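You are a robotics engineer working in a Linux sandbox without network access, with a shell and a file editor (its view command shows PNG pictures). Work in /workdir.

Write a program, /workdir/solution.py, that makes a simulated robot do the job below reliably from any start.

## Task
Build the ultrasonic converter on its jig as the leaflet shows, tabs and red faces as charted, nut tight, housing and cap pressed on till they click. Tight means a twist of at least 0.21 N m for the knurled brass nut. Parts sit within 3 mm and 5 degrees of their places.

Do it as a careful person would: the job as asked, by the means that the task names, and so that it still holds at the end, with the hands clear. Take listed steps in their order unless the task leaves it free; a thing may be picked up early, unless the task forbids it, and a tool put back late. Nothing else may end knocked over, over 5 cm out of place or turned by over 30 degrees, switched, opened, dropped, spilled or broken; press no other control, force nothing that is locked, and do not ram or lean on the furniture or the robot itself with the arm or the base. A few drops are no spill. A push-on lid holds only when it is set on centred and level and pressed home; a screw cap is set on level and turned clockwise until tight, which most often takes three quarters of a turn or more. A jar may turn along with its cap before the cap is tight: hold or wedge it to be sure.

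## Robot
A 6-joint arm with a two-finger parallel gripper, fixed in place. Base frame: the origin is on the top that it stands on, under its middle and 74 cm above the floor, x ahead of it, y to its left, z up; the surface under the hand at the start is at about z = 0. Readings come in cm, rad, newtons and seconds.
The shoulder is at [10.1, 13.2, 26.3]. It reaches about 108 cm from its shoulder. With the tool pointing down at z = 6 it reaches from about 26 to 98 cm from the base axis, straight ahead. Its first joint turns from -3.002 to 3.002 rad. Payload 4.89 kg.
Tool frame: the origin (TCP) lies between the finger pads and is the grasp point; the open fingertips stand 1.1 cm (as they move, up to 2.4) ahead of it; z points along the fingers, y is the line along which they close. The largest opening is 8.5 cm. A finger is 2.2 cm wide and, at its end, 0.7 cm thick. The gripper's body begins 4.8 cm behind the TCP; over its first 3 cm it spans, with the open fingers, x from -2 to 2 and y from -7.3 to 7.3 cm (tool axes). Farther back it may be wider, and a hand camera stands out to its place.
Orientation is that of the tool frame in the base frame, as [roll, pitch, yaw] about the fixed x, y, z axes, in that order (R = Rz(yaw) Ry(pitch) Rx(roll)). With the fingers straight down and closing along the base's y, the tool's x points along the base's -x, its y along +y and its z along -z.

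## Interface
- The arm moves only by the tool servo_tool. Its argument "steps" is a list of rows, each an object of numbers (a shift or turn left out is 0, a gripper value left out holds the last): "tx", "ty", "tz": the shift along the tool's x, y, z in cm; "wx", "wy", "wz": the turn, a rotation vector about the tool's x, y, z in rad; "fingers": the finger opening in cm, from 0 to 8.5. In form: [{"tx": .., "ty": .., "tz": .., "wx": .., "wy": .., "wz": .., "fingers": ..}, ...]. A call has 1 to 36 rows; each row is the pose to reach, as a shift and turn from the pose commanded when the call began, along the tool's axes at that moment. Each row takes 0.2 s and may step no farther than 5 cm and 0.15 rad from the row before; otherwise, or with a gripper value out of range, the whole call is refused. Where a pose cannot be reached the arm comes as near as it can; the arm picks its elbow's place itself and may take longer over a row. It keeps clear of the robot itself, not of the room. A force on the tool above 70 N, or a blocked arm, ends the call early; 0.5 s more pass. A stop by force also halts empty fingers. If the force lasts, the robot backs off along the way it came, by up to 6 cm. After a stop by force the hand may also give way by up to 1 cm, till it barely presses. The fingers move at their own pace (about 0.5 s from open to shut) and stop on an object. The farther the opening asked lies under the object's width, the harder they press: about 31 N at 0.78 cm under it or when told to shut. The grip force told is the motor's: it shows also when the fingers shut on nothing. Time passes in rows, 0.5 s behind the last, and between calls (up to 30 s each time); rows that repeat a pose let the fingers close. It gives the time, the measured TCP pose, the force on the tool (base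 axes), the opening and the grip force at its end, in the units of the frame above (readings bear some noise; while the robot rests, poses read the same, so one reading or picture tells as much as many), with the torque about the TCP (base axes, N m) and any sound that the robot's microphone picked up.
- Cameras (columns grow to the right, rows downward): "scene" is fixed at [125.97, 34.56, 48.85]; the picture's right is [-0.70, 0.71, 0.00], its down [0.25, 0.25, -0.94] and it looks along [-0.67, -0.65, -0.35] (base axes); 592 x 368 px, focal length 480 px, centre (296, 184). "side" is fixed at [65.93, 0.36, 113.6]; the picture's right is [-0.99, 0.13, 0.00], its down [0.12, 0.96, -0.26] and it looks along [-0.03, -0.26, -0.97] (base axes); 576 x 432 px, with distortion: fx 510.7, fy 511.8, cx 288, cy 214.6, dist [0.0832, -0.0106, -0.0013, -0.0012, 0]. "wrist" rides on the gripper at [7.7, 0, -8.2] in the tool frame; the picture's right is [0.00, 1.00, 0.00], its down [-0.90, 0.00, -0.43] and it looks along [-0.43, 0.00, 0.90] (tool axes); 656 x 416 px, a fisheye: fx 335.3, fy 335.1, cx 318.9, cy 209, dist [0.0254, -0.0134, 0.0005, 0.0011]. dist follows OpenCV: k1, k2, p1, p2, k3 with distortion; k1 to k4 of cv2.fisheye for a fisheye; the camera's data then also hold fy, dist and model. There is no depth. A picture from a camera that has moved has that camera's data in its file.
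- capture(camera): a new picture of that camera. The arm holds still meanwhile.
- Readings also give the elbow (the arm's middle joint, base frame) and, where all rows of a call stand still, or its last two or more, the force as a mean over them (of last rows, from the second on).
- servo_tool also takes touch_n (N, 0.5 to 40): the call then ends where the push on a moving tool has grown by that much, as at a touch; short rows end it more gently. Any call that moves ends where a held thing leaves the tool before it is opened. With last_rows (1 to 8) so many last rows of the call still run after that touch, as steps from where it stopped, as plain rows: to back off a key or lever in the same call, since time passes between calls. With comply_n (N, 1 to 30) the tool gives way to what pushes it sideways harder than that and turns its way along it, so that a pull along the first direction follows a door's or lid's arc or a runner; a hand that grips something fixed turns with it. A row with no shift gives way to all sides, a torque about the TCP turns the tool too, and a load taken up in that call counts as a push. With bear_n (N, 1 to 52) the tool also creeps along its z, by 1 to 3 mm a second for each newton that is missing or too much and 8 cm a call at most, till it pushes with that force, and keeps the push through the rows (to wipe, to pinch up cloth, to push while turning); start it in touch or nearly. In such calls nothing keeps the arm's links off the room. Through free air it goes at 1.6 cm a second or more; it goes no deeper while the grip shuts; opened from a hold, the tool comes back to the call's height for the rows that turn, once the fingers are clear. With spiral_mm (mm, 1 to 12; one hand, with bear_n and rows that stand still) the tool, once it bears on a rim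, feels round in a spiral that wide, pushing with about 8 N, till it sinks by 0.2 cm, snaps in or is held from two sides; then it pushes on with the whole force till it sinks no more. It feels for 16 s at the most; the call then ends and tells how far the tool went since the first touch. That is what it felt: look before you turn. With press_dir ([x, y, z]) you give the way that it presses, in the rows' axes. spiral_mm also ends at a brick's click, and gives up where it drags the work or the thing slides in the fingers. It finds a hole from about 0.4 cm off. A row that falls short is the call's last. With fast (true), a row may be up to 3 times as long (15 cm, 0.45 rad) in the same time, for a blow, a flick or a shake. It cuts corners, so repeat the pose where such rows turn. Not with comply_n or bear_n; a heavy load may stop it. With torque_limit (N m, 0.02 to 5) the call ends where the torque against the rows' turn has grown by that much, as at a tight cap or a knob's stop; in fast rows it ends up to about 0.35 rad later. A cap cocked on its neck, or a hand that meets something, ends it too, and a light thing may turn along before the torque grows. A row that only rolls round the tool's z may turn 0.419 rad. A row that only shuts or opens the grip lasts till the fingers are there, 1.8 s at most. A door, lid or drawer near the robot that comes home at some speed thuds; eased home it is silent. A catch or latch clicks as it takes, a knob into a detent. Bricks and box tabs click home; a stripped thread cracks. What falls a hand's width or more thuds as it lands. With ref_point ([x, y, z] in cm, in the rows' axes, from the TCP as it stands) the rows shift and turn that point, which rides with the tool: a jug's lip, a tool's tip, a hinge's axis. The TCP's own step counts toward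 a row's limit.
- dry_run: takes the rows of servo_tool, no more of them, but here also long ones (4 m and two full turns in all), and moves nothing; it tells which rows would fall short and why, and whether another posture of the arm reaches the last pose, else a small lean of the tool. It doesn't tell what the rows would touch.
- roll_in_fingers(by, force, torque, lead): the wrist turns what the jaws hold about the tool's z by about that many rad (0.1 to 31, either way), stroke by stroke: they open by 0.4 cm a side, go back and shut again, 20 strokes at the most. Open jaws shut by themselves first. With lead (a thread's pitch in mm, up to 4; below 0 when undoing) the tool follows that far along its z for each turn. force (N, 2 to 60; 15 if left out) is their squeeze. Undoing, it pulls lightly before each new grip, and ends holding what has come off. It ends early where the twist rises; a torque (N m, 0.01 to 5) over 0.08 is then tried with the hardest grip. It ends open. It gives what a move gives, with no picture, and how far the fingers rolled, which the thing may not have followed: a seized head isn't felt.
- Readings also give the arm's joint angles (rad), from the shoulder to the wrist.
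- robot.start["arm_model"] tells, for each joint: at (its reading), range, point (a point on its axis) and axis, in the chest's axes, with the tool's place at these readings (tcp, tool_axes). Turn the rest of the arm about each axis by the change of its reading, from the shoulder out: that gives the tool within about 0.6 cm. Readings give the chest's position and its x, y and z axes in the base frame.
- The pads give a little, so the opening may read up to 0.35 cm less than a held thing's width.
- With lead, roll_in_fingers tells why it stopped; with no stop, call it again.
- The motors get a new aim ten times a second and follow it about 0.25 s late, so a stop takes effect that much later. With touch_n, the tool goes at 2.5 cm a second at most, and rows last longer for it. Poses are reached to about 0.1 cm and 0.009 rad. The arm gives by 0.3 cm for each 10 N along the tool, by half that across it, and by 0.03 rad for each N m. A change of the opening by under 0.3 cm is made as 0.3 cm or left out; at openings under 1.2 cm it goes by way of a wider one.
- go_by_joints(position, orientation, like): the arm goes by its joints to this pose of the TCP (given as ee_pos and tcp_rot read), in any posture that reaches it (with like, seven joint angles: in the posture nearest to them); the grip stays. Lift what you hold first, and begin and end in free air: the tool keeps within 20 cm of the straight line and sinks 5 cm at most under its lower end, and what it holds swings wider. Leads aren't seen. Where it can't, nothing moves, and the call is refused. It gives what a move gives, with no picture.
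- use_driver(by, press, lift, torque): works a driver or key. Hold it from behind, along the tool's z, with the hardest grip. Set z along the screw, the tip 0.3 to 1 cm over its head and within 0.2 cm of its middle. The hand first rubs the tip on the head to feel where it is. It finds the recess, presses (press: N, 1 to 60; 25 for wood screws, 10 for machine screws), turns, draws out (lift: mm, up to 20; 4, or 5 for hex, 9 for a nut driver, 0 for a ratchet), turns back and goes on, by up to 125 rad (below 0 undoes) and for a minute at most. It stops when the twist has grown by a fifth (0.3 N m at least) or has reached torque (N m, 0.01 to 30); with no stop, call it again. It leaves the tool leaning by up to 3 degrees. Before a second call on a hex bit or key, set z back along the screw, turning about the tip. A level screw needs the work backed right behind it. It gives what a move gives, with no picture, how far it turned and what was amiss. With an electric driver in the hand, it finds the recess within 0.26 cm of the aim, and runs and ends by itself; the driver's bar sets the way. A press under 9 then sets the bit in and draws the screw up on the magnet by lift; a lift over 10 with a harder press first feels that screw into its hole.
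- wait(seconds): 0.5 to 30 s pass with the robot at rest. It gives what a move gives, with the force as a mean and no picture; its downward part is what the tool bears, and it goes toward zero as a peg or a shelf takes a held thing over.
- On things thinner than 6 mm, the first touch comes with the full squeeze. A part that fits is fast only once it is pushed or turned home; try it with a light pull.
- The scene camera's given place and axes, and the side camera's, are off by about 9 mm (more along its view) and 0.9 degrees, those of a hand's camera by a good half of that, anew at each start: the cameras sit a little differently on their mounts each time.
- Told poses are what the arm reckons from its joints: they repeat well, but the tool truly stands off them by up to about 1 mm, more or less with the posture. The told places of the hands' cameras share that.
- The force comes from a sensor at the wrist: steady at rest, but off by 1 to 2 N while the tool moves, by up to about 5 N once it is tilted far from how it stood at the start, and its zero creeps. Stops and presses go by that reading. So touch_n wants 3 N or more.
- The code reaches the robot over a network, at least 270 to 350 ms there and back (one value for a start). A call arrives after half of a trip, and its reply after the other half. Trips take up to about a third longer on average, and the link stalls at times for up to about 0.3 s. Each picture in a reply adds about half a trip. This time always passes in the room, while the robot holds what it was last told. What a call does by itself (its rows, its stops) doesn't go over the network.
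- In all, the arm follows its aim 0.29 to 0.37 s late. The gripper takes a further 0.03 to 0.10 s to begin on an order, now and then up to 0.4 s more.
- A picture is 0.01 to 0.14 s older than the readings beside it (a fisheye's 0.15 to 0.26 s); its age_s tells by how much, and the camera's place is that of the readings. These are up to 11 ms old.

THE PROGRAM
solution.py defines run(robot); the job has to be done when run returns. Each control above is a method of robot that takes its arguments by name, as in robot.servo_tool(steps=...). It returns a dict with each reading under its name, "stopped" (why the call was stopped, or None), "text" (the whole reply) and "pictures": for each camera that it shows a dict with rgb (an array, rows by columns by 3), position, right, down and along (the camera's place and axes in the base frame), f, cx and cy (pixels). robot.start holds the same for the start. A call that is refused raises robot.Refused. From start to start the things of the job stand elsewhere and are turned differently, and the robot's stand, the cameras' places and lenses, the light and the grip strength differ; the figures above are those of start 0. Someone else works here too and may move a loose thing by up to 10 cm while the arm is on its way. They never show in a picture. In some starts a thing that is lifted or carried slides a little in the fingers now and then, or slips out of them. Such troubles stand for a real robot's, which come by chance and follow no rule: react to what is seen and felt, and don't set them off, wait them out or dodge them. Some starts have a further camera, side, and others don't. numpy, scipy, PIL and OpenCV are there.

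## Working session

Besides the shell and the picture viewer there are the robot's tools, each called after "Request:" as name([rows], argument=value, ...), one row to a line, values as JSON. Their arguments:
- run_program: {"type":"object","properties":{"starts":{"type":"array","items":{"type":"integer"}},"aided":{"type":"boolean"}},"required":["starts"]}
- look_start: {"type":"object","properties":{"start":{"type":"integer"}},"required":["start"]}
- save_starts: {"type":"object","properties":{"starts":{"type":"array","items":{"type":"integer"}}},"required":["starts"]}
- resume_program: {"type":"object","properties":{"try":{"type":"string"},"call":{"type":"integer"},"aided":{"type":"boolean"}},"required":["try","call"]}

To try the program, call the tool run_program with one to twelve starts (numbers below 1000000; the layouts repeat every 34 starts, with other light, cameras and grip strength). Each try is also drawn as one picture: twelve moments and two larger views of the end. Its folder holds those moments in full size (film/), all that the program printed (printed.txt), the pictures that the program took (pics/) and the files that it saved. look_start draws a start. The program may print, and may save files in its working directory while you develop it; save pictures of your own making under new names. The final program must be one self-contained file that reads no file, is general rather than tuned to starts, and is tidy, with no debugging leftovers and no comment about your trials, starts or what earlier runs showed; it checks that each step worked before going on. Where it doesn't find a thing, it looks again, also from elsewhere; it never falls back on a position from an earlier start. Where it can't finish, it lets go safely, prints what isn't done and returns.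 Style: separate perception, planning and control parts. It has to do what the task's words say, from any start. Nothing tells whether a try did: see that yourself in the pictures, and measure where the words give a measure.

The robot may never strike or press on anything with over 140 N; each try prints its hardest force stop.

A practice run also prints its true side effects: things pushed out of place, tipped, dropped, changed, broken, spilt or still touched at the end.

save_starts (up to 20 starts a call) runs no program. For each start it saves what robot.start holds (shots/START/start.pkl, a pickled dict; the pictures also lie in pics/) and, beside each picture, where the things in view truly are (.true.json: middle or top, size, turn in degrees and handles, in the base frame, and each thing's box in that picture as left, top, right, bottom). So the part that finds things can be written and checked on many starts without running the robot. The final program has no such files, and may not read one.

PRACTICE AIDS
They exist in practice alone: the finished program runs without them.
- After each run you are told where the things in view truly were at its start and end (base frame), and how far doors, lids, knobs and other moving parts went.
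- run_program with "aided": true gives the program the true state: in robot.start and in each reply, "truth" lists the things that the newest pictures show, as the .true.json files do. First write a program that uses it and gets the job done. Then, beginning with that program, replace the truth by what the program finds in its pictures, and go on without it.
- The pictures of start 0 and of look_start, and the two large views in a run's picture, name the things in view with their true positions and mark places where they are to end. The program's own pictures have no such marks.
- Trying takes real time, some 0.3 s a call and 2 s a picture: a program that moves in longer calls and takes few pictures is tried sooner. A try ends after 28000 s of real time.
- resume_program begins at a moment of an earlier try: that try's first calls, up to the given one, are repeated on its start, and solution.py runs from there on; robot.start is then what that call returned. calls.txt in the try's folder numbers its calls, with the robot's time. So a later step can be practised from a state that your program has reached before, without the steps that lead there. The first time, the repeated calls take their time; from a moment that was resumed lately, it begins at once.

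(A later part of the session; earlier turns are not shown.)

View /workdir/v/a.png

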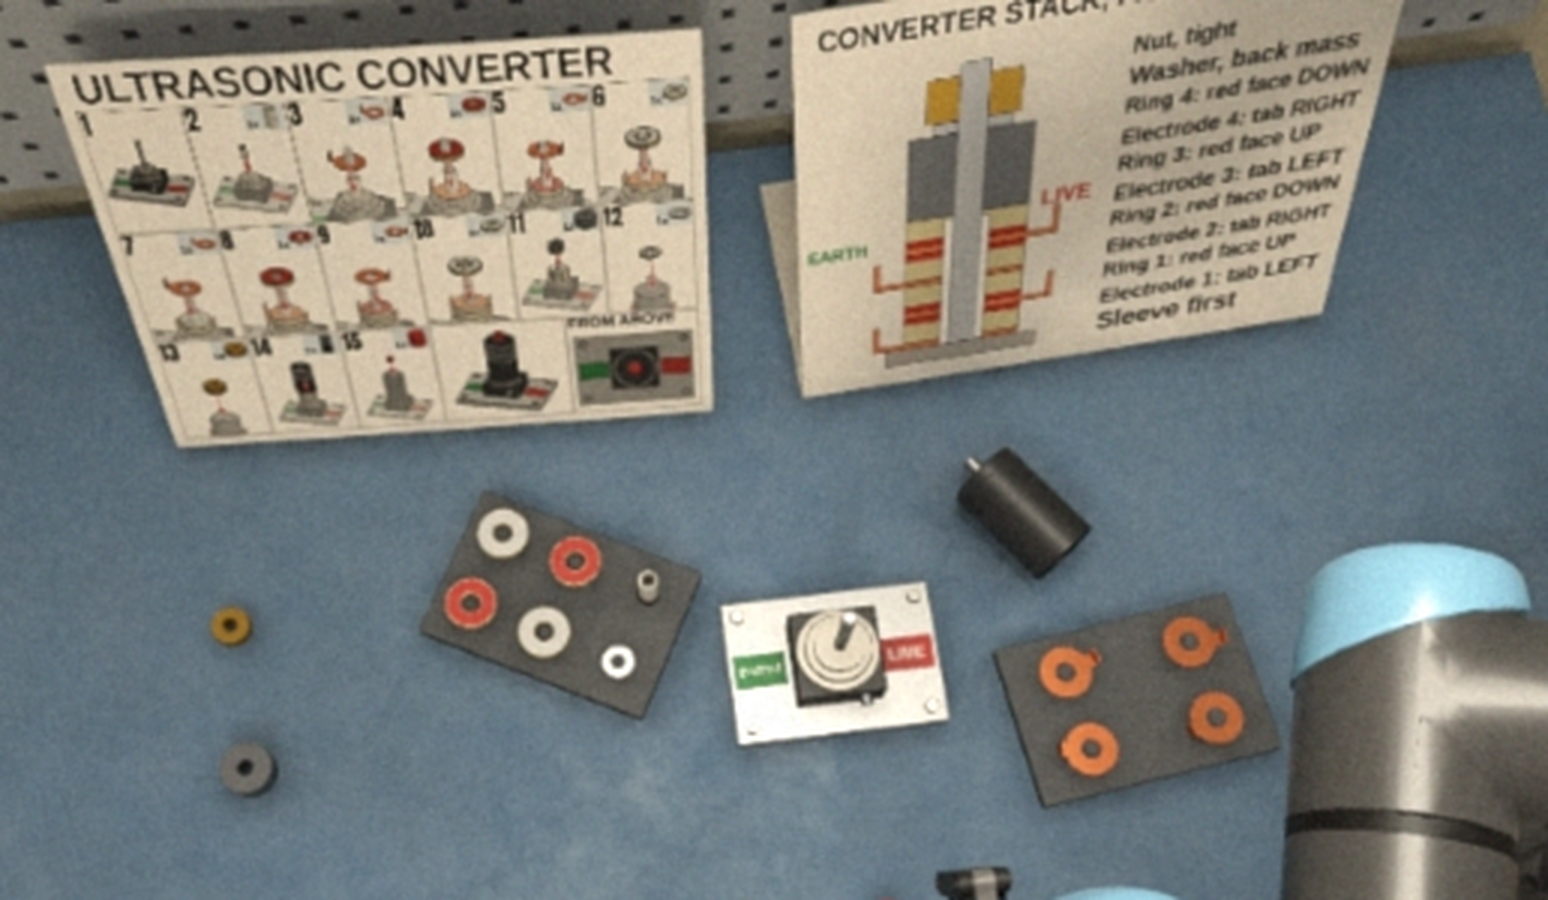

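View /workdir/v/b.png

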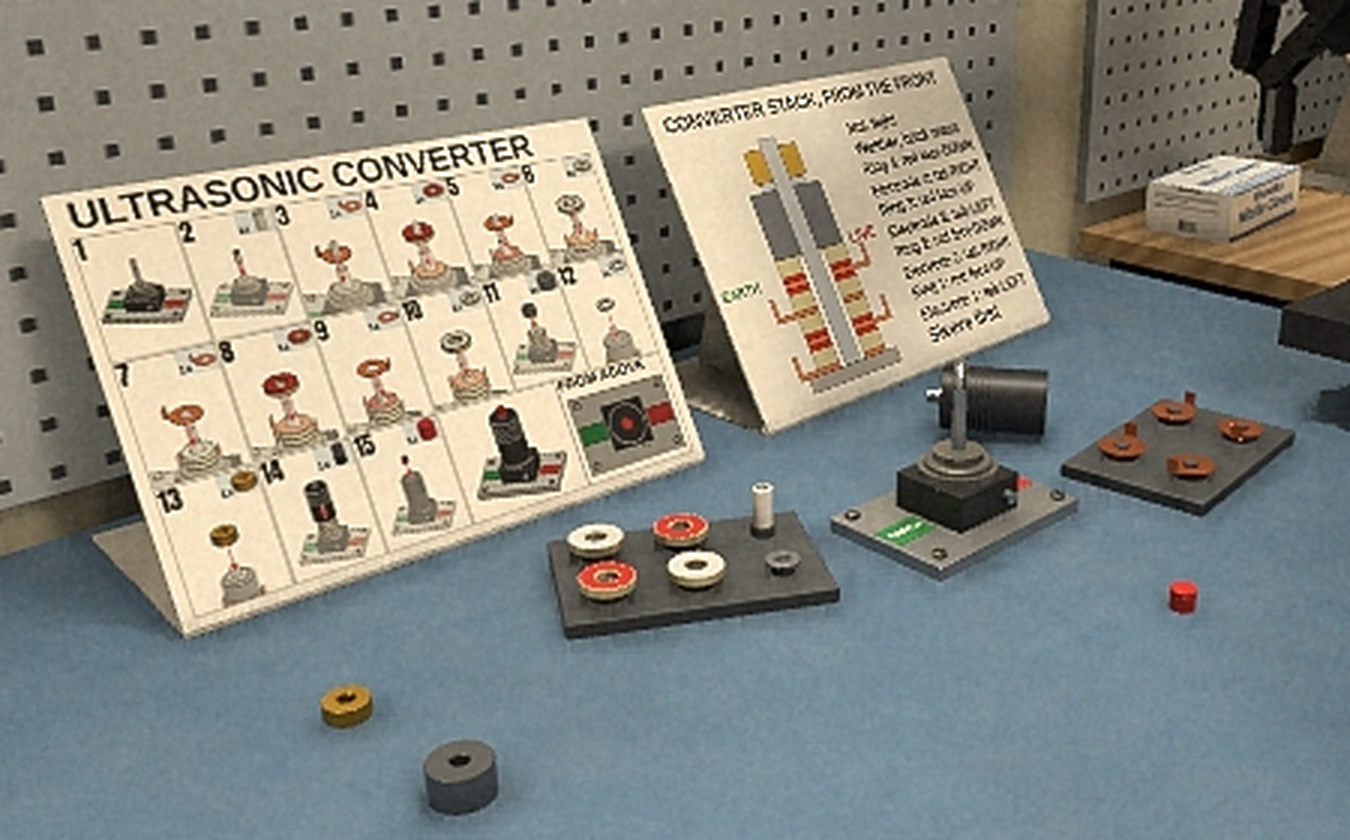

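```bash
cd /workdir; python3 -c "
from PIL import Image, ImageDraw
import os
for g in range(6):
    W=Image.new('RGB',(576*3,432*2))
    for i in range(6):
        s=g*6+i
        if s>33: break
        p=f'shots/{s}/pics/000_side.png'
        if os.path.exists(p):
            im=Image.open(p).convert('RGB'); ImageDraw.Draw(im).text((5,5),str(s),fill='yellow'); W.paste(im,((i%3)*576,(i//3)*432))
    W.save(f'v/side{g}.png')
    W=Image.new('RGB',(592*3,368*2))
    for i in range(6):
        s=g*6+i
        if s>33: break
        p=f'shots/{s}/pics/000_scene.png'
        if os.path.exists(p):
            im=Image.open(p).convert('RGB'); ImageDraw.Draw(im).text((5,5),str(s),fill='yellow'); W.paste(im,((i%3)*592,(i//3)*368))
    W.save(f'v/scene{g}.png')
"
python3 -c "
import pickle, json,glob, numpy as np
np.set_printoptions(precision=2,suppress=True)
for s in range(34):
    d=pickle.load(open(f'shots/{s}/start.pkl','rb'))
    print(s,d['ee_pos'],d['tcp_rot'],d['joint angles'],d['chest position'])
    for k,v in d['pictures'].items(): print('    ',k,v['position'],v['along'],v['f'],v['cx'],v['cy'],v['rgb'].shape,v.get('model'),v.get('dist'))
"
```

```text
0 [51.1, 0.05, 32.74] [-3.141, 0.002, 3.142] [-0.3, -0.103, 0.0, 1.976, 1.874, 1.571, -0.3] [-0.0, 0.01, 26.3]
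     scene [125.97  34.56  48.85] [-0.67 -0.65 -0.35] 479.8 296.0 184.0 (368, 592, 3) None None
     wrist [43.46  0.03 40.85] [ 0.43 -0.   -0.9 ] 335.3 318.9 209.0 (416, 656, 3) fisheye [ 0.03 -0.01  0.    0.  ]
     side [ 65.93   0.36 113.6 ] [-0.03 -0.26 -0.97] 510.7 288.0 214.6 (432, 576, 3) radial [ 0.08 -0.01 -0.   -0.    0.  ]
1 [45.49, -17.79, 31.25] [-3.142, 0.0, -3.14] [-0.738, -0.138, 0.0, 2.044, 1.908, 1.571, -0.738] [0.01, -0.01, 26.29]
     scene [ -39.67 -104.7    52.04] [ 0.72  0.59 -0.36] 505.5 296.0 184.0 (368, 592, 3) None None
     wrist [ 37.87 -17.76  39.41] [ 0.43  0.   -0.9 ] 335.3 318.9 209.0 (416, 656, 3) fisheye [ 0.03 -0.01  0.    0.  ]
     side [-12.38 -30.24 110.98] [ 0.41 -0.07 -0.91] 570.1 288.0 214.6 (432, 576, 3) radial [ 0.08 -0.01 -0.   -0.    0.  ]
2 [-3.45, -55.94, 36.65] [-3.141, 0.0, -3.141] [-1.977, 0.157, 0.0, 1.604, 1.761, 1.571, -1.977] [-0.01, 0.01, 26.29]
     scene [ -48.65 -104.73   58.6 ] [ 0.75  0.52 -0.41] 505.5 296.0 184.0 (368, 592, 3) None None
     wrist [-11.23 -55.92  44.79] [ 0.43  0.   -0.9 ] 335.3 318.9 209.0 (416, 656, 3) fisheye [ 0.03 -0.01  0.    0.  ]
     side [-12.08 -32.97 112.04] [ 0.41 -0.11 -0.9 ] 570.1 288.0 214.6 (432, 576, 3) radial [ 0.08 -0.01 -0.   -0.    0.  ]
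3 [38.84, -19.97, 41.68] [-3.141, 0.0, 3.142] [-0.902, -0.314, 0.0, 1.906, 1.592, 1.571, -0.902] [-0.0, -0.02, 26.29]
     scene [159.18  24.73  59.83] [-0.82 -0.44 -0.36] 505.5 296.0 184.0 (368, 592, 3) None None
     wrist [ 31.22 -20.06  49.84] [ 0.43 -0.   -0.9 ] 335.3 318.9 209.0 (416, 656, 3) fisheye [ 0.03 -0.01  0.    0.  ]
     side [ 66.51  16.11 141.97] [-0.11 -0.35 -0.93] 570.1 288.0 214.6 (432, 576, 3) radial [ 0.08 -0.01 -0.   -0.    0.  ]
4 [-18.36, -75.38, 31.62] [-3.142, 0.0, -3.14] [-2.054, 0.747, 0.0, 0.864, 1.613, 1.571, -2.054] [-0.01, -0.01, 26.3]
     scene [ -42.51 -126.9    61.06] [ 0.68  0.59 -0.42] 505.5 296.0 184.0 (368, 592, 3) None None
     wrist [-26.1  -75.34  39.79] [ 0.43  0.   -0.9 ] 335.3 318.9 209.0 (416, 656, 3) fisheye [ 0.03 -0.01  0.    0.  ]
     side [-12.51 -69.58 118.38] [ 0.37  0.08 -0.92] 570.1 288.0 214.6 (432, 576, 3) radial [ 0.08 -0.01 -0.   -0.    0.  ]
5 [21.68, -46.23, 34.85] [3.142, 0.0, 3.141] [-1.522, -0.024, 0.0, 1.847, 1.822, 1.571, -1.522] [-0.02, -0.02, 26.29]
     scene [134.94  14.18  56.95] [-0.76 -0.46 -0.46] 430.7 296.0 184.0 (368, 592, 3) None None
     wrist [ 13.91 -46.17  43.01] [ 0.43 -0.   -0.9 ] 335.3 318.9 209.0 (416, 656, 3) fisheye [ 0.03 -0.01  0.    0.  ]
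     side [ 53.34   7.05 112.67] [ 0.06 -0.33 -0.94] 495.3 288.0 214.6 (432, 576, 3) radial [ 0.08 -0.01 -0.   -0.    0.  ]
6 [7.55, -45.63, 35.92] [-3.141, 0.0, 3.142] [-1.834, -0.11, 0.0, 1.897, 1.787, 1.571, -1.834] [-0.0, -0.01, 26.3]
     scene [ -42.27 -152.97   63.71] [ 0.55  0.75 -0.36] 505.5 296.0 184.0 (368, 592, 3) None None
     wrist [ -0.17 -45.7   44.06] [ 0.43 -0.   -0.9 ] 335.3 318.9 209.0 (416, 656, 3) fisheye [ 0.03 -0.01  0.    0.  ]
     side [ 23.59 -57.03 116.96] [ 0.01  0.03 -1.  ] 447.0 288.0 214.6 (432, 576, 3) radial [ 0.08 -0.01 -0.   -0.    0.  ]
7 [-19.95, 41.78, 34.82] [3.141, 0.0, -3.142] [1.85, -0.016, 0.0, 1.838, 1.822, 1.571, 1.85] [-0.02, 0.0, 26.31]
     scene [99.35 87.13 47.8 ] [-0.88 -0.28 -0.38] 424.1 296.0 184.0 (368, 592, 3) None None
     wrist [-27.58  41.85  42.96] [ 0.43 -0.   -0.9 ] 335.3 318.9 209.0 (416, 656, 3) fisheye [ 0.03 -0.01  0.    0.  ]
     side [  3.3   66.18 113.93] [ 0.2  -0.08 -0.98] 519.1 288.0 214.6 (432, 576, 3) radial [ 0.08 -0.01 -0.   -0.    0.  ]
8 [-10.67, -76.85, 34.73] [-3.142, 0.0, -3.141] [-1.955, 0.73, 0.0, 0.819, 1.546, 1.571, -1.957] [0.0, 0.01, 26.3]
     scene [ -33.15 -129.43   55.75] [ 0.56  0.7  -0.45] 438.1 296.0 184.0 (368, 592, 3) None None
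     wrist [-18.4  -76.83  42.9 ] [ 0.43  0.   -0.9 ] 335.3 318.9 209.0 (416, 656, 3) fisheye [ 0.03 -0.01  0.    0.  ]
     side [-14.79 -74.85 109.87] [ 0.38  0.17 -0.91] 562.4 288.0 214.6 (432, 576, 3) radial [ 0.08 -0.01 -0.   -0.    0.  ]
9 [49.19, -27.4, 40.22] [3.14, -0.002, -3.141] [-0.831, 0.01, 0.0, 1.672, 1.681, 1.571, -0.831] [-0.0, 0.0, 26.3]
     scene [ -45.86 -114.16   53.49] [ 0.73  0.55 -0.4 ] 462.8 296.0 184.0 (368, 592, 3) None None
     wrist [ 41.44 -27.37  48.4 ] [ 0.43 -0.   -0.9 ] 335.3 318.9 209.0 (416, 656, 3) fisheye [ 0.03 -0.01  0.    0.  ]
     side [ -9.38 -63.93 112.58] [ 0.37  0.14 -0.92] 455.7 288.0 214.6 (432, 576, 3) radial [ 0.08 -0.01 -0.   -0.    0.  ]
10 [49.23, -14.43, 37.34] [3.141, 0.0, -3.139] [-0.621, -0.119, 0.0, 1.868, 1.751, 1.571, -0.621] [0.01, -0.0, 26.3]
     scene [ -23.58 -126.78   48.61] [ 0.6   0.71 -0.37] 453.8 296.0 184.0 (368, 592, 3) None None
     wrist [ 41.6  -14.41  45.47] [ 0.43  0.   -0.9 ] 335.3 318.9 209.0 (416, 656, 3) fisheye [ 0.03 -0.01  0.    0.  ]
     side [ -5.78 -61.15 109.54] [ 0.36  0.05 -0.93] 465.7 288.0 214.6 (432, 576, 3) radial [ 0.08 -0.01 -0.   -0.    0.  ]
11 [57.48, 15.13, 39.43] [-3.141, -0.002, 3.14] [0.035, 0.073, 0.0, 1.627, 1.7, 1.571, 0.035] [-0.01, -0.0, 26.31]
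     scene [ 57.41 107.24  42.95] [ 0.09 -0.96 -0.27] 505.5 296.0 184.0 (368, 592, 3) None None
     wrist [49.77 15.09 47.58] [ 0.43 -0.   -0.9 ] 335.3 318.9 209.0 (416, 656, 3) fisheye [ 0.03 -0.01  0.    0.  ]
     side [ 70.96  13.12 115.29] [-0.17 -0.05 -0.98] 306.7 288.0 214.6 (432, 576, 3) radial [ 0.08 -0.01 -0.   -0.    0.  ]
12 [21.56, -48.42, 37.77] [3.141, 0.0, 3.142] [-1.527, 0.01, 0.0, 1.735, 1.745, 1.571, -1.527] [0.0, 0.02, 26.28]
     scene [122.71  41.99  48.82] [-0.6  -0.73 -0.32] 505.5 296.0 184.0 (368, 592, 3) None None
     wrist [ 13.93 -48.43  45.93] [ 0.43  0.   -0.9 ] 335.3 318.9 209.0 (416, 656, 3) fisheye [ 0.03 -0.01  0.    0.  ]
     side [ 60.52 -10.35 118.4 ] [-0.01 -0.19 -0.98] 428.9 288.0 214.6 (432, 576, 3) radial [ 0.08 -0.01 -0.   -0.    0.  ]
13 [10.51, -55.01, 36.21] [3.142, 0.0, 3.142] [-1.735, 0.122, 0.0, 1.656, 1.778, 1.571, -1.735] [-0.01, 0.01, 26.31]
     scene [ -35.75 -124.86   48.7 ] [ 0.6   0.74 -0.29] 505.5 296.0 184.0 (368, 592, 3) None None
     wrist [  2.93 -54.97  44.34] [ 0.43 -0.   -0.9 ] 335.3 318.9 209.0 (416, 656, 3) fisheye [ 0.03 -0.01  0.    0.  ]
     side [ 45.34 -48.79 117.26] [-0.06  0.04 -1.  ] 394.4 288.0 214.6 (432, 576, 3) radial [ 0.08 -0.01 -0.   -0.    0.  ]
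14 [46.69, -31.02, 36.05] [3.14, 0.002, 3.14] [-0.918, 0.026, 0.0, 1.763, 1.789, 1.569, -0.916] [-0.0, 0.0, 26.31]
     scene [ -41.03 -154.13   42.49] [ 0.58  0.79 -0.19] 505.5 296.0 184.0 (368, 592, 3) None None
     wrist [ 39.07 -31.02  44.22] [ 0.43  0.   -0.9 ] 335.3 318.9 209.0 (416, 656, 3) fisheye [ 0.03 -0.01  0.    0.  ]
     side [ 27.2  -59.01 112.16] [ 0.01  0.04 -1.  ] 464.5 288.0 214.6 (432, 576, 3) radial [ 0.08 -0.01 -0.   -0.    0.  ]
15 [42.74, -18.48, 33.34] [-3.14, 0.0, -3.142] [-0.798, -0.213, 0.0, 2.049, 1.838, 1.573, -0.798] [0.01, 0.0, 26.31]
     scene [176.48  15.91  42.49] [-0.91 -0.34 -0.21] 505.5 296.0 184.0 (368, 592, 3) None None
     wrist [ 34.97 -18.51  41.52] [ 0.43  0.   -0.9 ] 335.3 318.9 209.0 (416, 656, 3) fisheye [ 0.03 -0.01  0.    0.  ]
     side [ 64.98 -42.77 114.79] [-0.08  0.18 -0.98] 441.5 288.0 214.6 (432, 576, 3) radial [ 0.08 -0.01 -0.   -0.    0.  ]
16 [12.85, 51.5, 38.2] [-3.141, 0.0, 3.14] [1.178, 0.037, 0.0, 1.698, 1.733, 1.571, 1.18] [0.01, -0.01, 26.29]
     scene [123.66 -18.92  46.43] [-0.79  0.53 -0.31] 505.5 296.0 184.0 (368, 592, 3) None None
     wrist [ 5.12 51.57 46.35] [ 0.43 -0.   -0.9 ] 335.3 318.9 209.0 (416, 656, 3) fisheye [ 0.03 -0.01  0.    0.  ]
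     side [ 38.4   -3.65 113.73] [ 0.02  0.27 -0.96] 566.3 288.0 214.6 (432, 576, 3) radial [ 0.08 -0.01 -0.   -0.    0.  ]
17 [22.92, -53.65, 34.89] [3.14, 0.0, 3.14] [-1.506, 0.155, 0.0, 1.651, 1.805, 1.571, -1.504] [-0.0, -0.0, 26.29]
     scene [-43.51 -99.64  35.68] [ 0.79  0.57 -0.2 ] 505.5 296.0 184.0 (368, 592, 3) None None
     wrist [ 15.14 -53.67  43.06] [ 0.43  0.   -0.9 ] 335.3 318.9 209.0 (416, 656, 3) fisheye [ 0.03 -0.01  0.    0.  ]
     side [ 57.58 -44.4  108.81] [-0.32  0.06 -0.95] 479.6 288.0 214.6 (432, 576, 3) radial [ 0.08 -0.01 -0.   -0.    0.  ]
18 [16.76, -55.8, 34.54] [3.141, 0.0, -3.14] [-1.618, 0.169, 0.0, 1.644, 1.815, 1.571, -1.62] [-0.01, -0.01, 26.29]
     scene [146.55  48.92  48.68] [-0.75 -0.61 -0.25] 505.5 296.0 184.0 (368, 592, 3) None None
     wrist [  9.13 -55.88  42.7 ] [ 0.43 -0.   -0.9 ] 335.3 318.9 209.0 (416, 656, 3) fisheye [ 0.03 -0.01  0.    0.  ]
     side [ 49.12   7.27 107.53] [ 0.02 -0.35 -0.94] 474.0 288.0 214.6 (432, 576, 3) radial [ 0.08 -0.01 -0.   -0.    0.  ]
19 [-17.31, -75.63, 35.33] [3.14, 0.0, -3.14] [-2.04, 0.747, 0.0, 0.773, 1.518, 1.571, -2.04] [0.01, 0.02, 26.31]
     scene [ -21.87 -141.55   40.87] [ 0.54  0.81 -0.23] 505.5 296.0 184.0 (368, 592, 3) None None
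     wrist [-24.98 -75.55  43.47] [ 0.43 -0.   -0.9 ] 335.3 318.9 209.0 (416, 656, 3) fisheye [ 0.03 -0.01  0.    0.  ]
     side [ -7.93 -59.91 117.56] [ 0.3   0.02 -0.95] 501.9 288.0 214.6 (432, 576, 3) radial [ 0.08 -0.01 -0.   -0.    0.  ]
20 [56.14, -6.31, 32.96] [3.142, -0.002, -3.141] [-0.393, 0.031, 0.0, 1.84, 1.871, 1.571, -0.393] [-0.0, 0.0, 26.28]
     scene [  -2.24 -123.51   51.67] [ 0.36  0.82 -0.46] 379.0 296.0 184.0 (368, 592, 3) None None
     wrist [48.53 -6.26 41.14] [ 0.43  0.   -0.9 ] 335.3 318.9 209.0 (416, 656, 3) fisheye [ 0.03 -0.01  0.    0.  ]
     side [  8.41 -58.19 110.93] [ 0.28  0.15 -0.95] 409.3 288.0 214.6 (432, 576, 3) radial [ 0.08 -0.01 -0.   -0.    0.  ]
21 [25.83, -38.86, 33.81] [3.141, 0.0, 3.142] [-1.41, -0.148, 0.0, 1.986, 1.836, 1.571, -1.41] [0.01, 0.0, 26.31]
     scene [ -25.09 -123.87   53.18] [ 0.56  0.72 -0.41] 460.6 296.0 184.0 (368, 592, 3) None None
     wrist [ 18.11 -38.92  41.99] [ 0.43  0.   -0.9 ] 335.3 318.9 209.0 (416, 656, 3) fisheye [ 0.03 -0.01  0.    0.  ]
     side [-10.44 -66.28 108.09] [ 0.33  0.13 -0.94] 509.4 288.0 214.6 (432, 576, 3) radial [ 0.08 -0.01 -0.   -0.    0.  ]
22 [53.06, 11.85, 34.82] [-3.142, -0.004, -3.141] [-0.033, -0.03, 0.0, 1.852, 1.819, 1.571, -0.033] [-0.01, -0.0, 26.3]
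     scene [ 87.78 107.86  38.98] [-0.22 -0.94 -0.25] 484.1 296.0 184.0 (368, 592, 3) None None
     wrist [45.39 11.76 43.01] [ 0.43  0.   -0.9 ] 335.3 318.9 209.0 (416, 656, 3) fisheye [ 0.03 -0.01  0.    0.  ]
     side [ 25.93  29.88 113.74] [ 0.28 -0.15 -0.95] 542.3 288.0 214.6 (432, 576, 3) radial [ 0.08 -0.01 -0.   -0.    0.  ]
23 [-8.8, -77.06, 36.12] [3.141, 0.0, 3.141] [-1.932, 0.726, 0.0, 0.789, 1.515, 1.571, -1.932] [-0.01, -0.01, 26.29]
     scene [ -22.43 -136.98   59.4 ] [ 0.5   0.74 -0.44] 504.7 296.0 184.0 (368, 592, 3) None None
     wrist [-16.54 -77.14  44.26] [ 0.43 -0.   -0.9 ] 335.3 318.9 209.0 (416, 656, 3) fisheye [ 0.03 -0.01  0.    0.  ]
     side [ -4.07 -64.42 112.95] [ 0.27  0.03 -0.96] 530.3 288.0 214.6 (432, 576, 3) radial [ 0.08 -0.01 -0.   -0.    0.  ]
24 [-12.74, -76.56, 36.89] [3.141, 0.0, -3.14] [-1.983, 0.738, 0.0, 0.749, 1.487, 1.571, -1.984] [0.01, -0.0, 26.31]
     scene [ -48.4  -125.53   45.89] [ 0.72  0.63 -0.29] 505.5 296.0 184.0 (368, 592, 3) None None
     wrist [-20.4  -76.61  45.03] [ 0.43 -0.   -0.9 ] 335.3 318.9 209.0 (416, 656, 3) fisheye [ 0.03 -0.01  0.    0.  ]
     side [-13.29 -72.85 112.72] [ 0.37  0.14 -0.92] 512.9 288.0 214.6 (432, 576, 3) radial [ 0.08 -0.01 -0.   -0.    0.  ]
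25 [47.83, -36.51, 40.26] [-3.141, -0.001, -3.141] [-0.962, 0.115, 0.0, 1.559, 1.674, 1.573, -0.962] [0.0, -0.01, 26.31]
     scene [165.25  24.56  58.2 ] [-0.83 -0.44 -0.34] 505.5 296.0 184.0 (368, 592, 3) None None
     wrist [ 40.06 -36.49  48.4 ] [ 0.43 -0.   -0.9 ] 335.3 318.9 209.0 (416, 656, 3) fisheye [ 0.03 -0.01  0.    0.  ]
     side [ 45.84   2.91 110.27] [ 0.11 -0.29 -0.95] 453.5 288.0 214.6 (432, 576, 3) radial [ 0.08 -0.01 -0.   -0.    0.  ]
26 [57.18, -0.99, 37.76] [-3.142, 0.002, 3.141] [-0.284, 0.019, 0.0, 1.728, 1.747, 1.571, -0.284] [0.0, -0.02, 26.29]
     scene [128.04   3.46  56.96] [-0.79 -0.39 -0.47] 445.4 296.0 184.0 (368, 592, 3) None None
     wrist [49.45 -1.07 45.92] [ 0.43  0.   -0.9 ] 335.3 318.9 209.0 (416, 656, 3) fisheye [ 0.03 -0.01  0.    0.  ]
     side [ 52.83 -48.89 109.88] [-0.06  0.18 -0.98] 456.9 288.0 214.6 (432, 576, 3) radial [ 0.08 -0.01 -0.   -0.    0.  ]
27 [40.03, -27.6, 38.12] [-3.14, 0.0, -3.142] [-0.991, -0.168, 0.0, 1.888, 1.723, 1.571, -0.993] [-0.01, -0.01, 26.29]
     scene [116.75  57.86  54.04] [-0.58 -0.72 -0.38] 505.5 296.0 184.0 (368, 592, 3) None None
     wrist [ 32.4  -27.6   46.26] [ 0.43 -0.   -0.9 ] 335.3 318.9 209.0 (416, 656, 3) fisheye [ 0.03 -0.01  0.    0.  ]
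     side [ 58.42   7.72 114.67] [ 0.01 -0.18 -0.98] 479.8 288.0 214.6 (432, 576, 3) radial [ 0.08 -0.01 -0.   -0.    0.  ]
28 [46.68, 23.66, 39.74] [-3.141, 0.0, 3.14] [0.237, -0.089, 0.0, 1.78, 1.689, 1.571, 0.239] [0.0, -0.0, 26.31]
     scene [-41.87 105.53  54.81] [ 0.74 -0.55 -0.39] 505.5 296.0 184.0 (368, 592, 3) None None
     wrist [38.96 23.73 47.83] [ 0.43 -0.   -0.9 ] 335.3 318.9 209.0 (416, 656, 3) fisheye [ 0.03 -0.01  0.    0.  ]
     side [ 13.24  30.72 120.28] [ 0.19  0.12 -0.97] 504.2 288.0 214.6 (432, 576, 3) radial [ 0.08 -0.01 -0.   -0.    0.  ]
29 [39.78, 24.59, 38.97] [-3.142, 0.0, -3.141] [0.302, -0.222, 0.0, 1.909, 1.688, 1.571, 0.302] [-0.01, -0.0, 26.3]
     scene [-58.52 155.17  41.  ] [ 0.66 -0.73 -0.17] 505.5 296.0 184.0 (368, 592, 3) None None
     wrist [32.08 24.49 47.13] [ 0.43 -0.   -0.9 ] 335.3 318.9 209.0 (416, 656, 3) fisheye [ 0.03 -0.01  0.    0.  ]
     side [ -8.17  33.04 118.22] [ 0.32  0.15 -0.94] 491.1 288.0 214.6 (432, 576, 3) radial [ 0.08 -0.01 -0.   -0.    0.  ]
30 [42.55, -7.85, 38.69] [3.141, 0.002, -3.141] [-0.578, -0.34, 0.0, 2.0, 1.662, 1.571, -0.579] [-0.01, -0.02, 26.32]
     scene [133.64  14.3   43.62] [-0.79 -0.51 -0.33] 430.7 296.0 184.0 (368, 592, 3) None None
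     wrist [34.81 -7.73 46.83] [ 0.43  0.   -0.9 ] 335.3 318.9 209.0 (416, 656, 3) fisheye [ 0.03 -0.01  0.    0.  ]
     side [ 45.98 -21.04 115.3 ] [ 0.07 -0.12 -0.99] 491.8 288.0 214.6 (432, 576, 3) radial [ 0.08 -0.01 -0.   -0.    0.  ]
31 [-5.08, -55.81, 39.86] [3.14, 0.0, -3.141] [-2.004, 0.15, 0.0, 1.529, 1.679, 1.573, -2.004] [-0.0, 0.0, 26.3]
     scene [ -33.41 -124.23   43.02] [ 0.66  0.7  -0.28] 505.5 296.0 184.0 (368, 592, 3) None None
     wrist [-12.68 -55.78  48.03] [ 0.43  0.   -0.9 ] 335.3 318.9 209.0 (416, 656, 3) fisheye [ 0.03 -0.01  0.    0.  ]
     side [ -0.02 -46.19 113.53] [ 0.28 -0.01 -0.96] 555.1 288.0 214.6 (432, 576, 3) radial [ 0.08 -0.01 -0.   -0.    0.  ]
32 [5.95, -46.35, 39.8] [-3.14, 0.0, -3.14] [-1.866, -0.108, 0.0, 1.796, 1.688, 1.571, -1.866] [-0.01, -0.0, 26.31]
     scene [ -21.02 -144.03   39.83] [ 0.44  0.86 -0.24] 505.5 296.0 184.0 (368, 592, 3) None None
     wrist [ -1.76 -46.25  47.96] [ 0.43 -0.   -0.9 ] 335.3 318.9 209.0 (416, 656, 3) fisheye [ 0.03 -0.01  0.    0.  ]
     side [ 13.67 -79.56 117.99] [-0.02  0.21 -0.98] 379.3 288.0 214.6 (432, 576, 3) radial [ 0.08 -0.01 -0.   -0.    0.  ]
33 [-3.37, -54.81, 39.65] [3.142, 0.0, -3.142] [-1.984, 0.119, 0.0, 1.571, 1.689, 1.571, -1.984] [-0.0, -0.0, 26.28]
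     scene [ -40.27 -120.54   60.15] [ 0.65  0.6  -0.47] 468.9 296.0 184.0 (368, 592, 3) None None
     wrist [-11.13 -54.74  47.81] [ 0.43 -0.   -0.9 ] 335.3 318.9 209.0 (416, 656, 3) fisheye [ 0.03 -0.01  0.    0.  ]
     side [ 21.47 -44.52 118.21] [-0.   -0.03 -1.  ] 490.3 288.0 214.6 (432, 576, 3) radial [ 0.08 -0.01 -0.   -0.    0.  ]
```

View /workdir/v/side0.png

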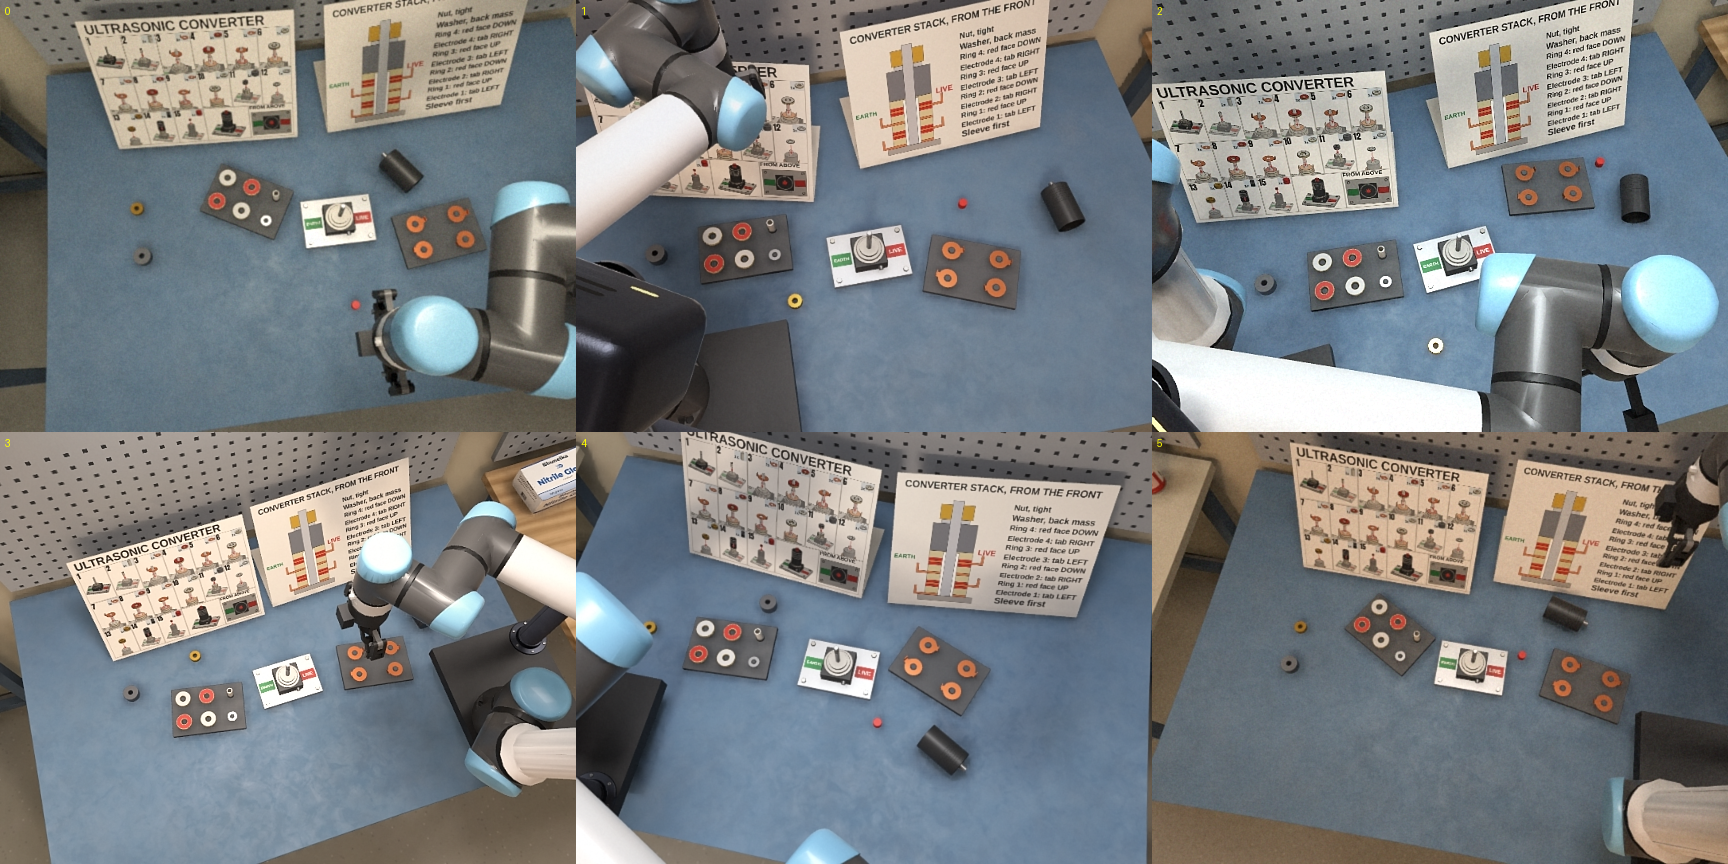

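View /workdir/v/scene0.png

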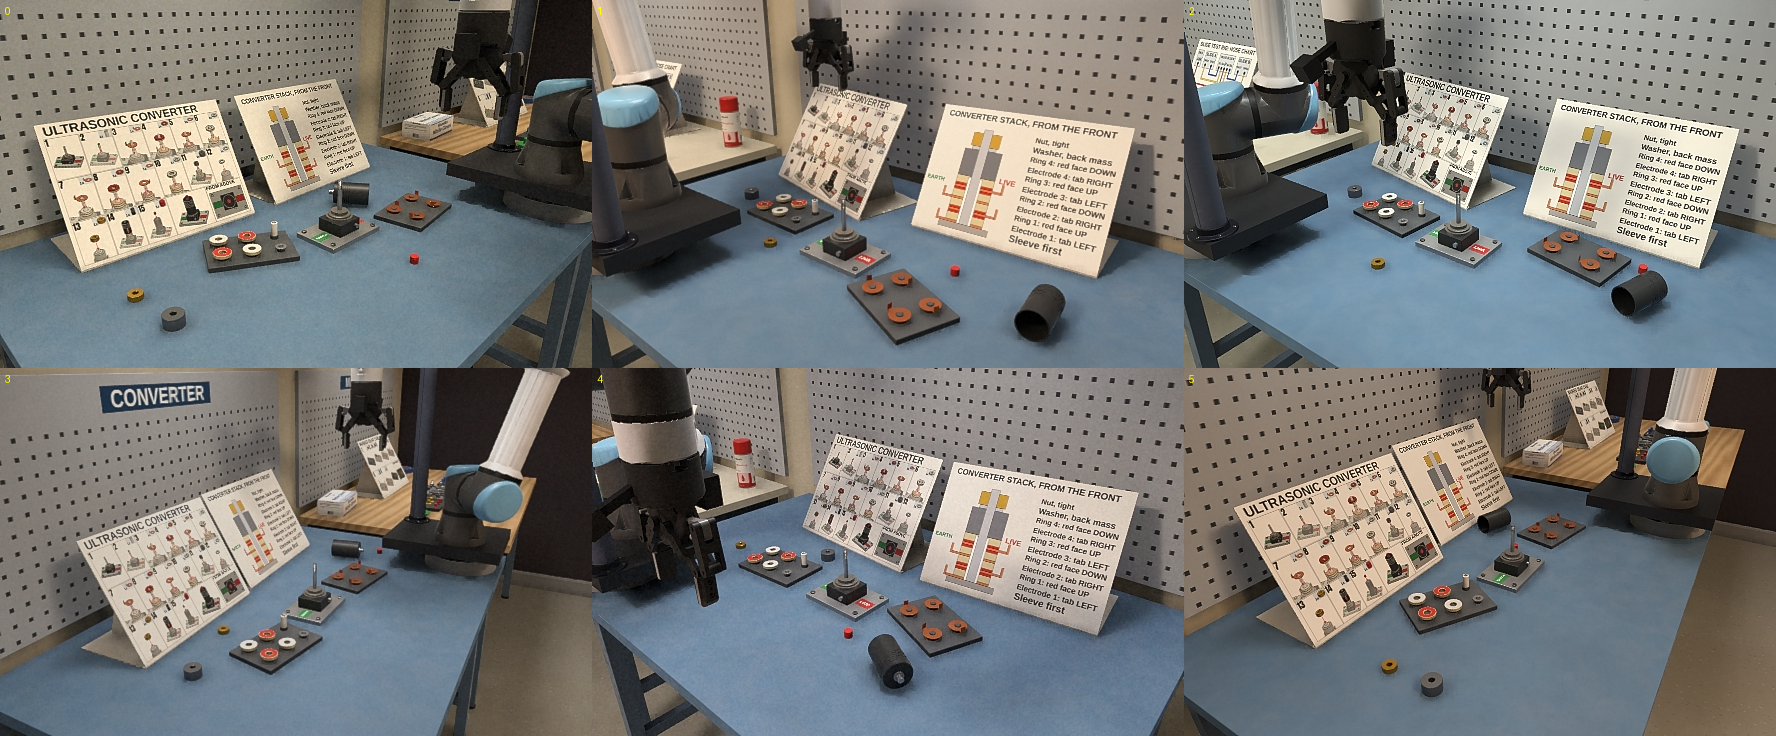

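```bash
cd /workdir; python3 -c "
from PIL import Image, ImageDraw
import os
for g in range(2):
    W=Image.new('RGB',(432*4,324*4))
    for i in range(14):
        s=6+g*14+i
        if s>33: break
        p=f'shots/{s}/pics/000_side.png'
        if os.path.exists(p):
            im=Image.open(p).convert('RGB').resize((432,324),Image.LANCZOS); ImageDraw.Draw(im).text((5,5),str(s),fill='yellow'); W.paste(im,((i%4)*432,(i//4)*324))
    W.save(f'v/sideb{g}.png')
"
python3 -c "
import pickle, json,glob, numpy as np
for s in range(34):
    T={}
    for f in glob.glob(f'shots/{s}/pics/*.true.json'):
        for t in json.load(open(f))['things']:
            T[(t['name'],tuple(t['centre']))]=t
    o=[]
    for n in ['black converter housing','red dust cap','knurled brass nut','steel back mass','white insulating sleeve','electrode board']:
        for k,t in T.items():
            if k[0]==n: o.append(f\"{n.split()[-1]} {t['centre'][0]:.0f},{t['centre'][1]:.0f},{t['centre'][2]} y{t['yaw']:.0f} t{t['tilt']}\")
    print(s,len(T),' | '.join(o), set(k[0] for k in T)-set(['black converter housing','red dust cap','knurled brass nut','steel back mass','white insulating sleeve','electrode board','piezo ring','copper electrode','thick washer']) or '')
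"
```

```text
0 15 housing 36,-37,2.9 y-55 t90 | cap 50,-8,0.8 y18 t0 | nut 96,-36,0.6 y-17 t0 | mass 95,-25,1.1 y48 t0 | sleeve 64,-34,3.5 y151 t0 | board 29,-22,1.2 y-173 t0 
1 16 housing 31,-80,2.9 y6 t90 | cap 36,-61,0.8 y133 t0 | nut 21,-23,0.6 y-114 t0 | mass 36,3,1.1 y-129 t0 | sleeve 37,-20,3.5 y-91 t0 {'ring board', 'leaflet'}
2 14 housing 30,-89,2.9 y-21 t90 | cap 41,-86,0.8 y-23 t0 | nut 12,-40,0.6 y-88 t0 | mass 32,-11,1.1 y-50 t0 | sleeve 32,-34,3.5 y-96 t0 
3 15 housing 11,-34,2.9 y99 t90 | cap 2,-26,0.8 y11 t0 | nut 72,-42,0.6 y-67 t0 | mass 90,-36,1.1 y-24 t0 | sleeve 66,-28,3.5 y169 t0 | board 28,-25,1.2 y171 t0 
4 14 housing 14,-79,2.9 y-120 t90 | cap 18,-64,0.8 y149 t0 | nut 28,-11,0.6 y-134 t0 | mass 39,-35,1.1 y21 t0 | sleeve 31,-36,3.5 y-86 t0 
5 16 housing 30,-44,2.9 y163 t90 | cap 40,-33,0.8 y-26 t0 | nut 93,-30,0.6 y34 t0 | mass 93,-21,1.1 y3 t0 | sleeve 65,-32,3.5 y150 t0 | board 24,-28,1.2 y169 t0 {'stack chart'}
6 14 housing 42,-82,2.9 y-121 t90 | cap 9,-67,0.8 y32 t0 | nut 36,-7,0.6 y109 t0 | mass 17,-50,1.1 y-141 t0 | sleeve 28,-30,3.5 y-101 t0 
7 16 housing 52,60,2.9 y-155 t90 | cap 42,85,0.8 y-88 t0 | nut 25,50,0.6 y-70 t0 | mass -0,60,1.1 y-39 t0 | sleeve 5,38,3.5 y33 t0 {'ring board', 'leaflet'}
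8 15 housing 16,-93,2.9 y22 t90 | cap -2,-84,0.8 y-136 t0 | nut -1,-25,0.6 y25 t0 | mass 35,-15,1.1 y39 t0 | sleeve 28,-38,3.5 y-71 t0 | board 17,-75,1.2 y-58 t0 
9 15 housing 28,-99,2.9 y99 t90 | cap 8,-85,0.8 y-124 t0 | nut 37,-21,0.6 y57 t0 | mass 36,-8,1.1 y-79 t0 | sleeve 27,-35,3.5 y-74 t0 {'leaflet'}
10 16 housing 5,-74,2.9 y131 t90 | cap 44,-64,0.8 y-9 t0 | nut 38,-13,0.6 y42 t0 | mass 46,-22,1.1 y-174 t0 | sleeve 30,-34,3.5 y-99 t0 {'ring board', 'leaflet'}
11 14 housing 34,-20,2.9 y-162 t90 | cap 29,9,0.8 y117 t0 | nut 52,35,0.6 y-100 t0 | mass 73,14,1.1 y-48 t0 | sleeve 76,25,3.5 y-112 t0 
12 16 housing 25,-20,2.9 y-101 t90 | cap 13,-29,0.8 y-128 t0 | nut 80,-32,0.6 y91 t0 | mass 94,-36,1.1 y-23 t0 | sleeve 65,-19,3.5 y168 t0 | board 31,-34,1.2 y176 t0 {'stack chart'}
13 15 housing 11,-56,2.9 y114 t90 | cap 42,-67,0.8 y141 t0 | nut 17,-45,0.6 y110 t0 | mass 8,-43,1.1 y10 t0 | sleeve 31,-30,3.5 y-95 t0 | board 30,-66,1.2 y-95 t0 
14 16 housing 13,-70,2.9 y115 t90 | cap 39,-57,0.8 y53 t0 | nut 12,-34,0.6 y-175 t0 | mass 43,-31,1.1 y12 t0 | sleeve 32,-32,3.5 y-90 t0 {'ring board', 'leaflet'}
15 15 housing 38,-42,2.9 y-12 t90 | cap 8,-27,0.8 y83 t0 | nut 51,-16,0.6 y-30 t0 | mass 93,-19,1.1 y84 t0 | sleeve 70,-27,3.5 y163 t0 | board 28,-21,1.2 y-172 t0 
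16 15 housing 63,35,2.9 y-165 t90 | cap 52,40,0.8 y97 t0 | nut 18,38,0.6 y-164 t0 | mass 7,36,1.1 y106 t0 | sleeve 26,21,3.5 y-26 t0 {'leaflet'}
17 16 housing 15,-53,2.9 y-100 t90 | cap 38,-44,0.8 y-146 t0 | nut 16,-6,0.6 y-58 t0 | mass 39,-2,1.1 y28 t0 | sleeve 31,-25,3.5 y-80 t0 | board 31,-70,1.2 y-110 t0 {'stack chart'}
18 15 housing 12,-33,2.9 y-38 t90 | cap 17,-14,0.8 y86 t0 | nut 67,-39,0.6 y-124 t0 | mass 88,-34,1.1 y-104 t0 | sleeve 66,-30,3.5 y172 t0 {'stack chart'}
19 14 housing 37,-79,2.9 y134 t90 | cap 34,-67,0.8 y68 t0 | nut 41,-30,0.6 y153 t0 | mass 38,-13,1.1 y-161 t0 | sleeve 27,-37,3.5 y-94 t0 
20 16 housing 34,-82,2.9 y8 t90 | cap 15,-82,0.8 y-179 t0 | nut 26,-2,0.6 y156 t0 | mass 39,2,1.1 y86 t0 | sleeve 38,-27,3.5 y-106 t0 {'ring board', 'leaflet'}
21 16 housing 11,-77,2.9 y38 t90 | cap 10,-52,0.8 y76 t0 | nut 17,-40,0.6 y-140 t0 | mass 33,-23,1.1 y-1 t0 | sleeve 22,-30,3.5 y-90 t0 {'leaflet', 'ring board'}
22 16 housing 35,-20,2.9 y-105 t90 | cap 43,-8,0.8 y-147 t0 | nut 95,41,0.6 y-60 t0 | mass 70,14,1.1 y-135 t0 | sleeve 72,26,3.5 y-147 t0 | board 38,8,1.2 y-145 t0 {'stack chart'}
23 14 housing 33,-95,2.9 y105 t90 | cap 7,-78,0.8 y47 t0 | nut 43,-52,0.6 y157 t0 | mass 37,-24,1.1 y159 t0 | sleeve 18,-41,3.5 y-121 t0 
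24 15 housing 19,-92,2.9 y5 t90 | cap 38,-88,0.8 y-4 t0 | nut 31,-32,0.6 y-12 t0 | mass 32,-21,1.1 y7 t0 | sleeve 19,-39,3.5 y-87 t0 | board 14,-74,1.2 y-80 t0 
25 15 housing 29,-39,2.9 y-107 t90 | cap 12,-22,0.8 y-99 t0 | nut 78,-41,0.6 y95 t0 | mass 92,-28,1.1 y-167 t0 | sleeve 66,-26,3.5 y164 t0 {'stack chart'}
26 14 housing 34,-44,2.9 y-99 t90 | cap 30,-16,0.8 y14 t0 | nut 60,-36,0.6 y171 t0 | mass 72,-40,1.1 y-114 t0 | sleeve 68,-27,3.5 y178 t0 
27 16 housing 40,11,2.9 y-45 t90 | cap 16,10,0.8 y-116 t0 | nut 54,5,0.6 y-62 t0 | mass 69,-21,1.1 y-16 t0 | sleeve 70,-10,3.5 y-160 t0 | board 30,-16,1.2 y-151 t0 {'stack chart'}
28 16 housing 35,-4,2.9 y-128 t90 | cap 16,35,0.8 y-78 t0 | nut 26,82,0.6 y-33 t0 | mass 30,76,1.1 y68 t0 | sleeve 17,48,3.5 y-119 t0 | board 36,19,1.2 y-74 t0 {'stack chart'}
29 16 housing 37,4,2.9 y-107 t90 | cap 39,55,0.8 y127 t0 | nut 34,70,0.6 y140 t0 | mass 21,83,1.1 y-87 t0 | sleeve 16,57,3.5 y-129 t0 | board 18,29,1.2 y-102 t0 {'stack chart'}
30 14 housing 12,-34,2.9 y-19 t90 | cap 38,-10,0.8 y-146 t0 | nut 95,-29,0.6 y124 t0 | mass 87,-34,1.1 y-63 t0 | sleeve 66,-26,3.5 y-164 t0 
31 14 housing 25,-88,2.9 y151 t90 | cap 43,-64,0.8 y-165 t0 | nut 39,-39,0.6 y34 t0 | mass 41,-20,1.1 y174 t0 | sleeve 32,-28,3.5 y-69 t0 
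32 15 housing 24,-86,2.9 y115 t90 | cap 25,-68,0.8 y-103 t0 | nut 28,-6,0.6 y-18 t0 | mass 8,-40,1.1 y38 t0 | sleeve 25,-39,3.5 y-97 t0 {'ring board'}
33 14 housing 31,-96,2.9 y19 t90 | cap 18,-96,0.8 y115 t0 | nut 33,-13,0.6 y-79 t0 | mass 37,-38,1.1 y-140 t0 | sleeve 24,-35,3.5 y-86 t0 
```

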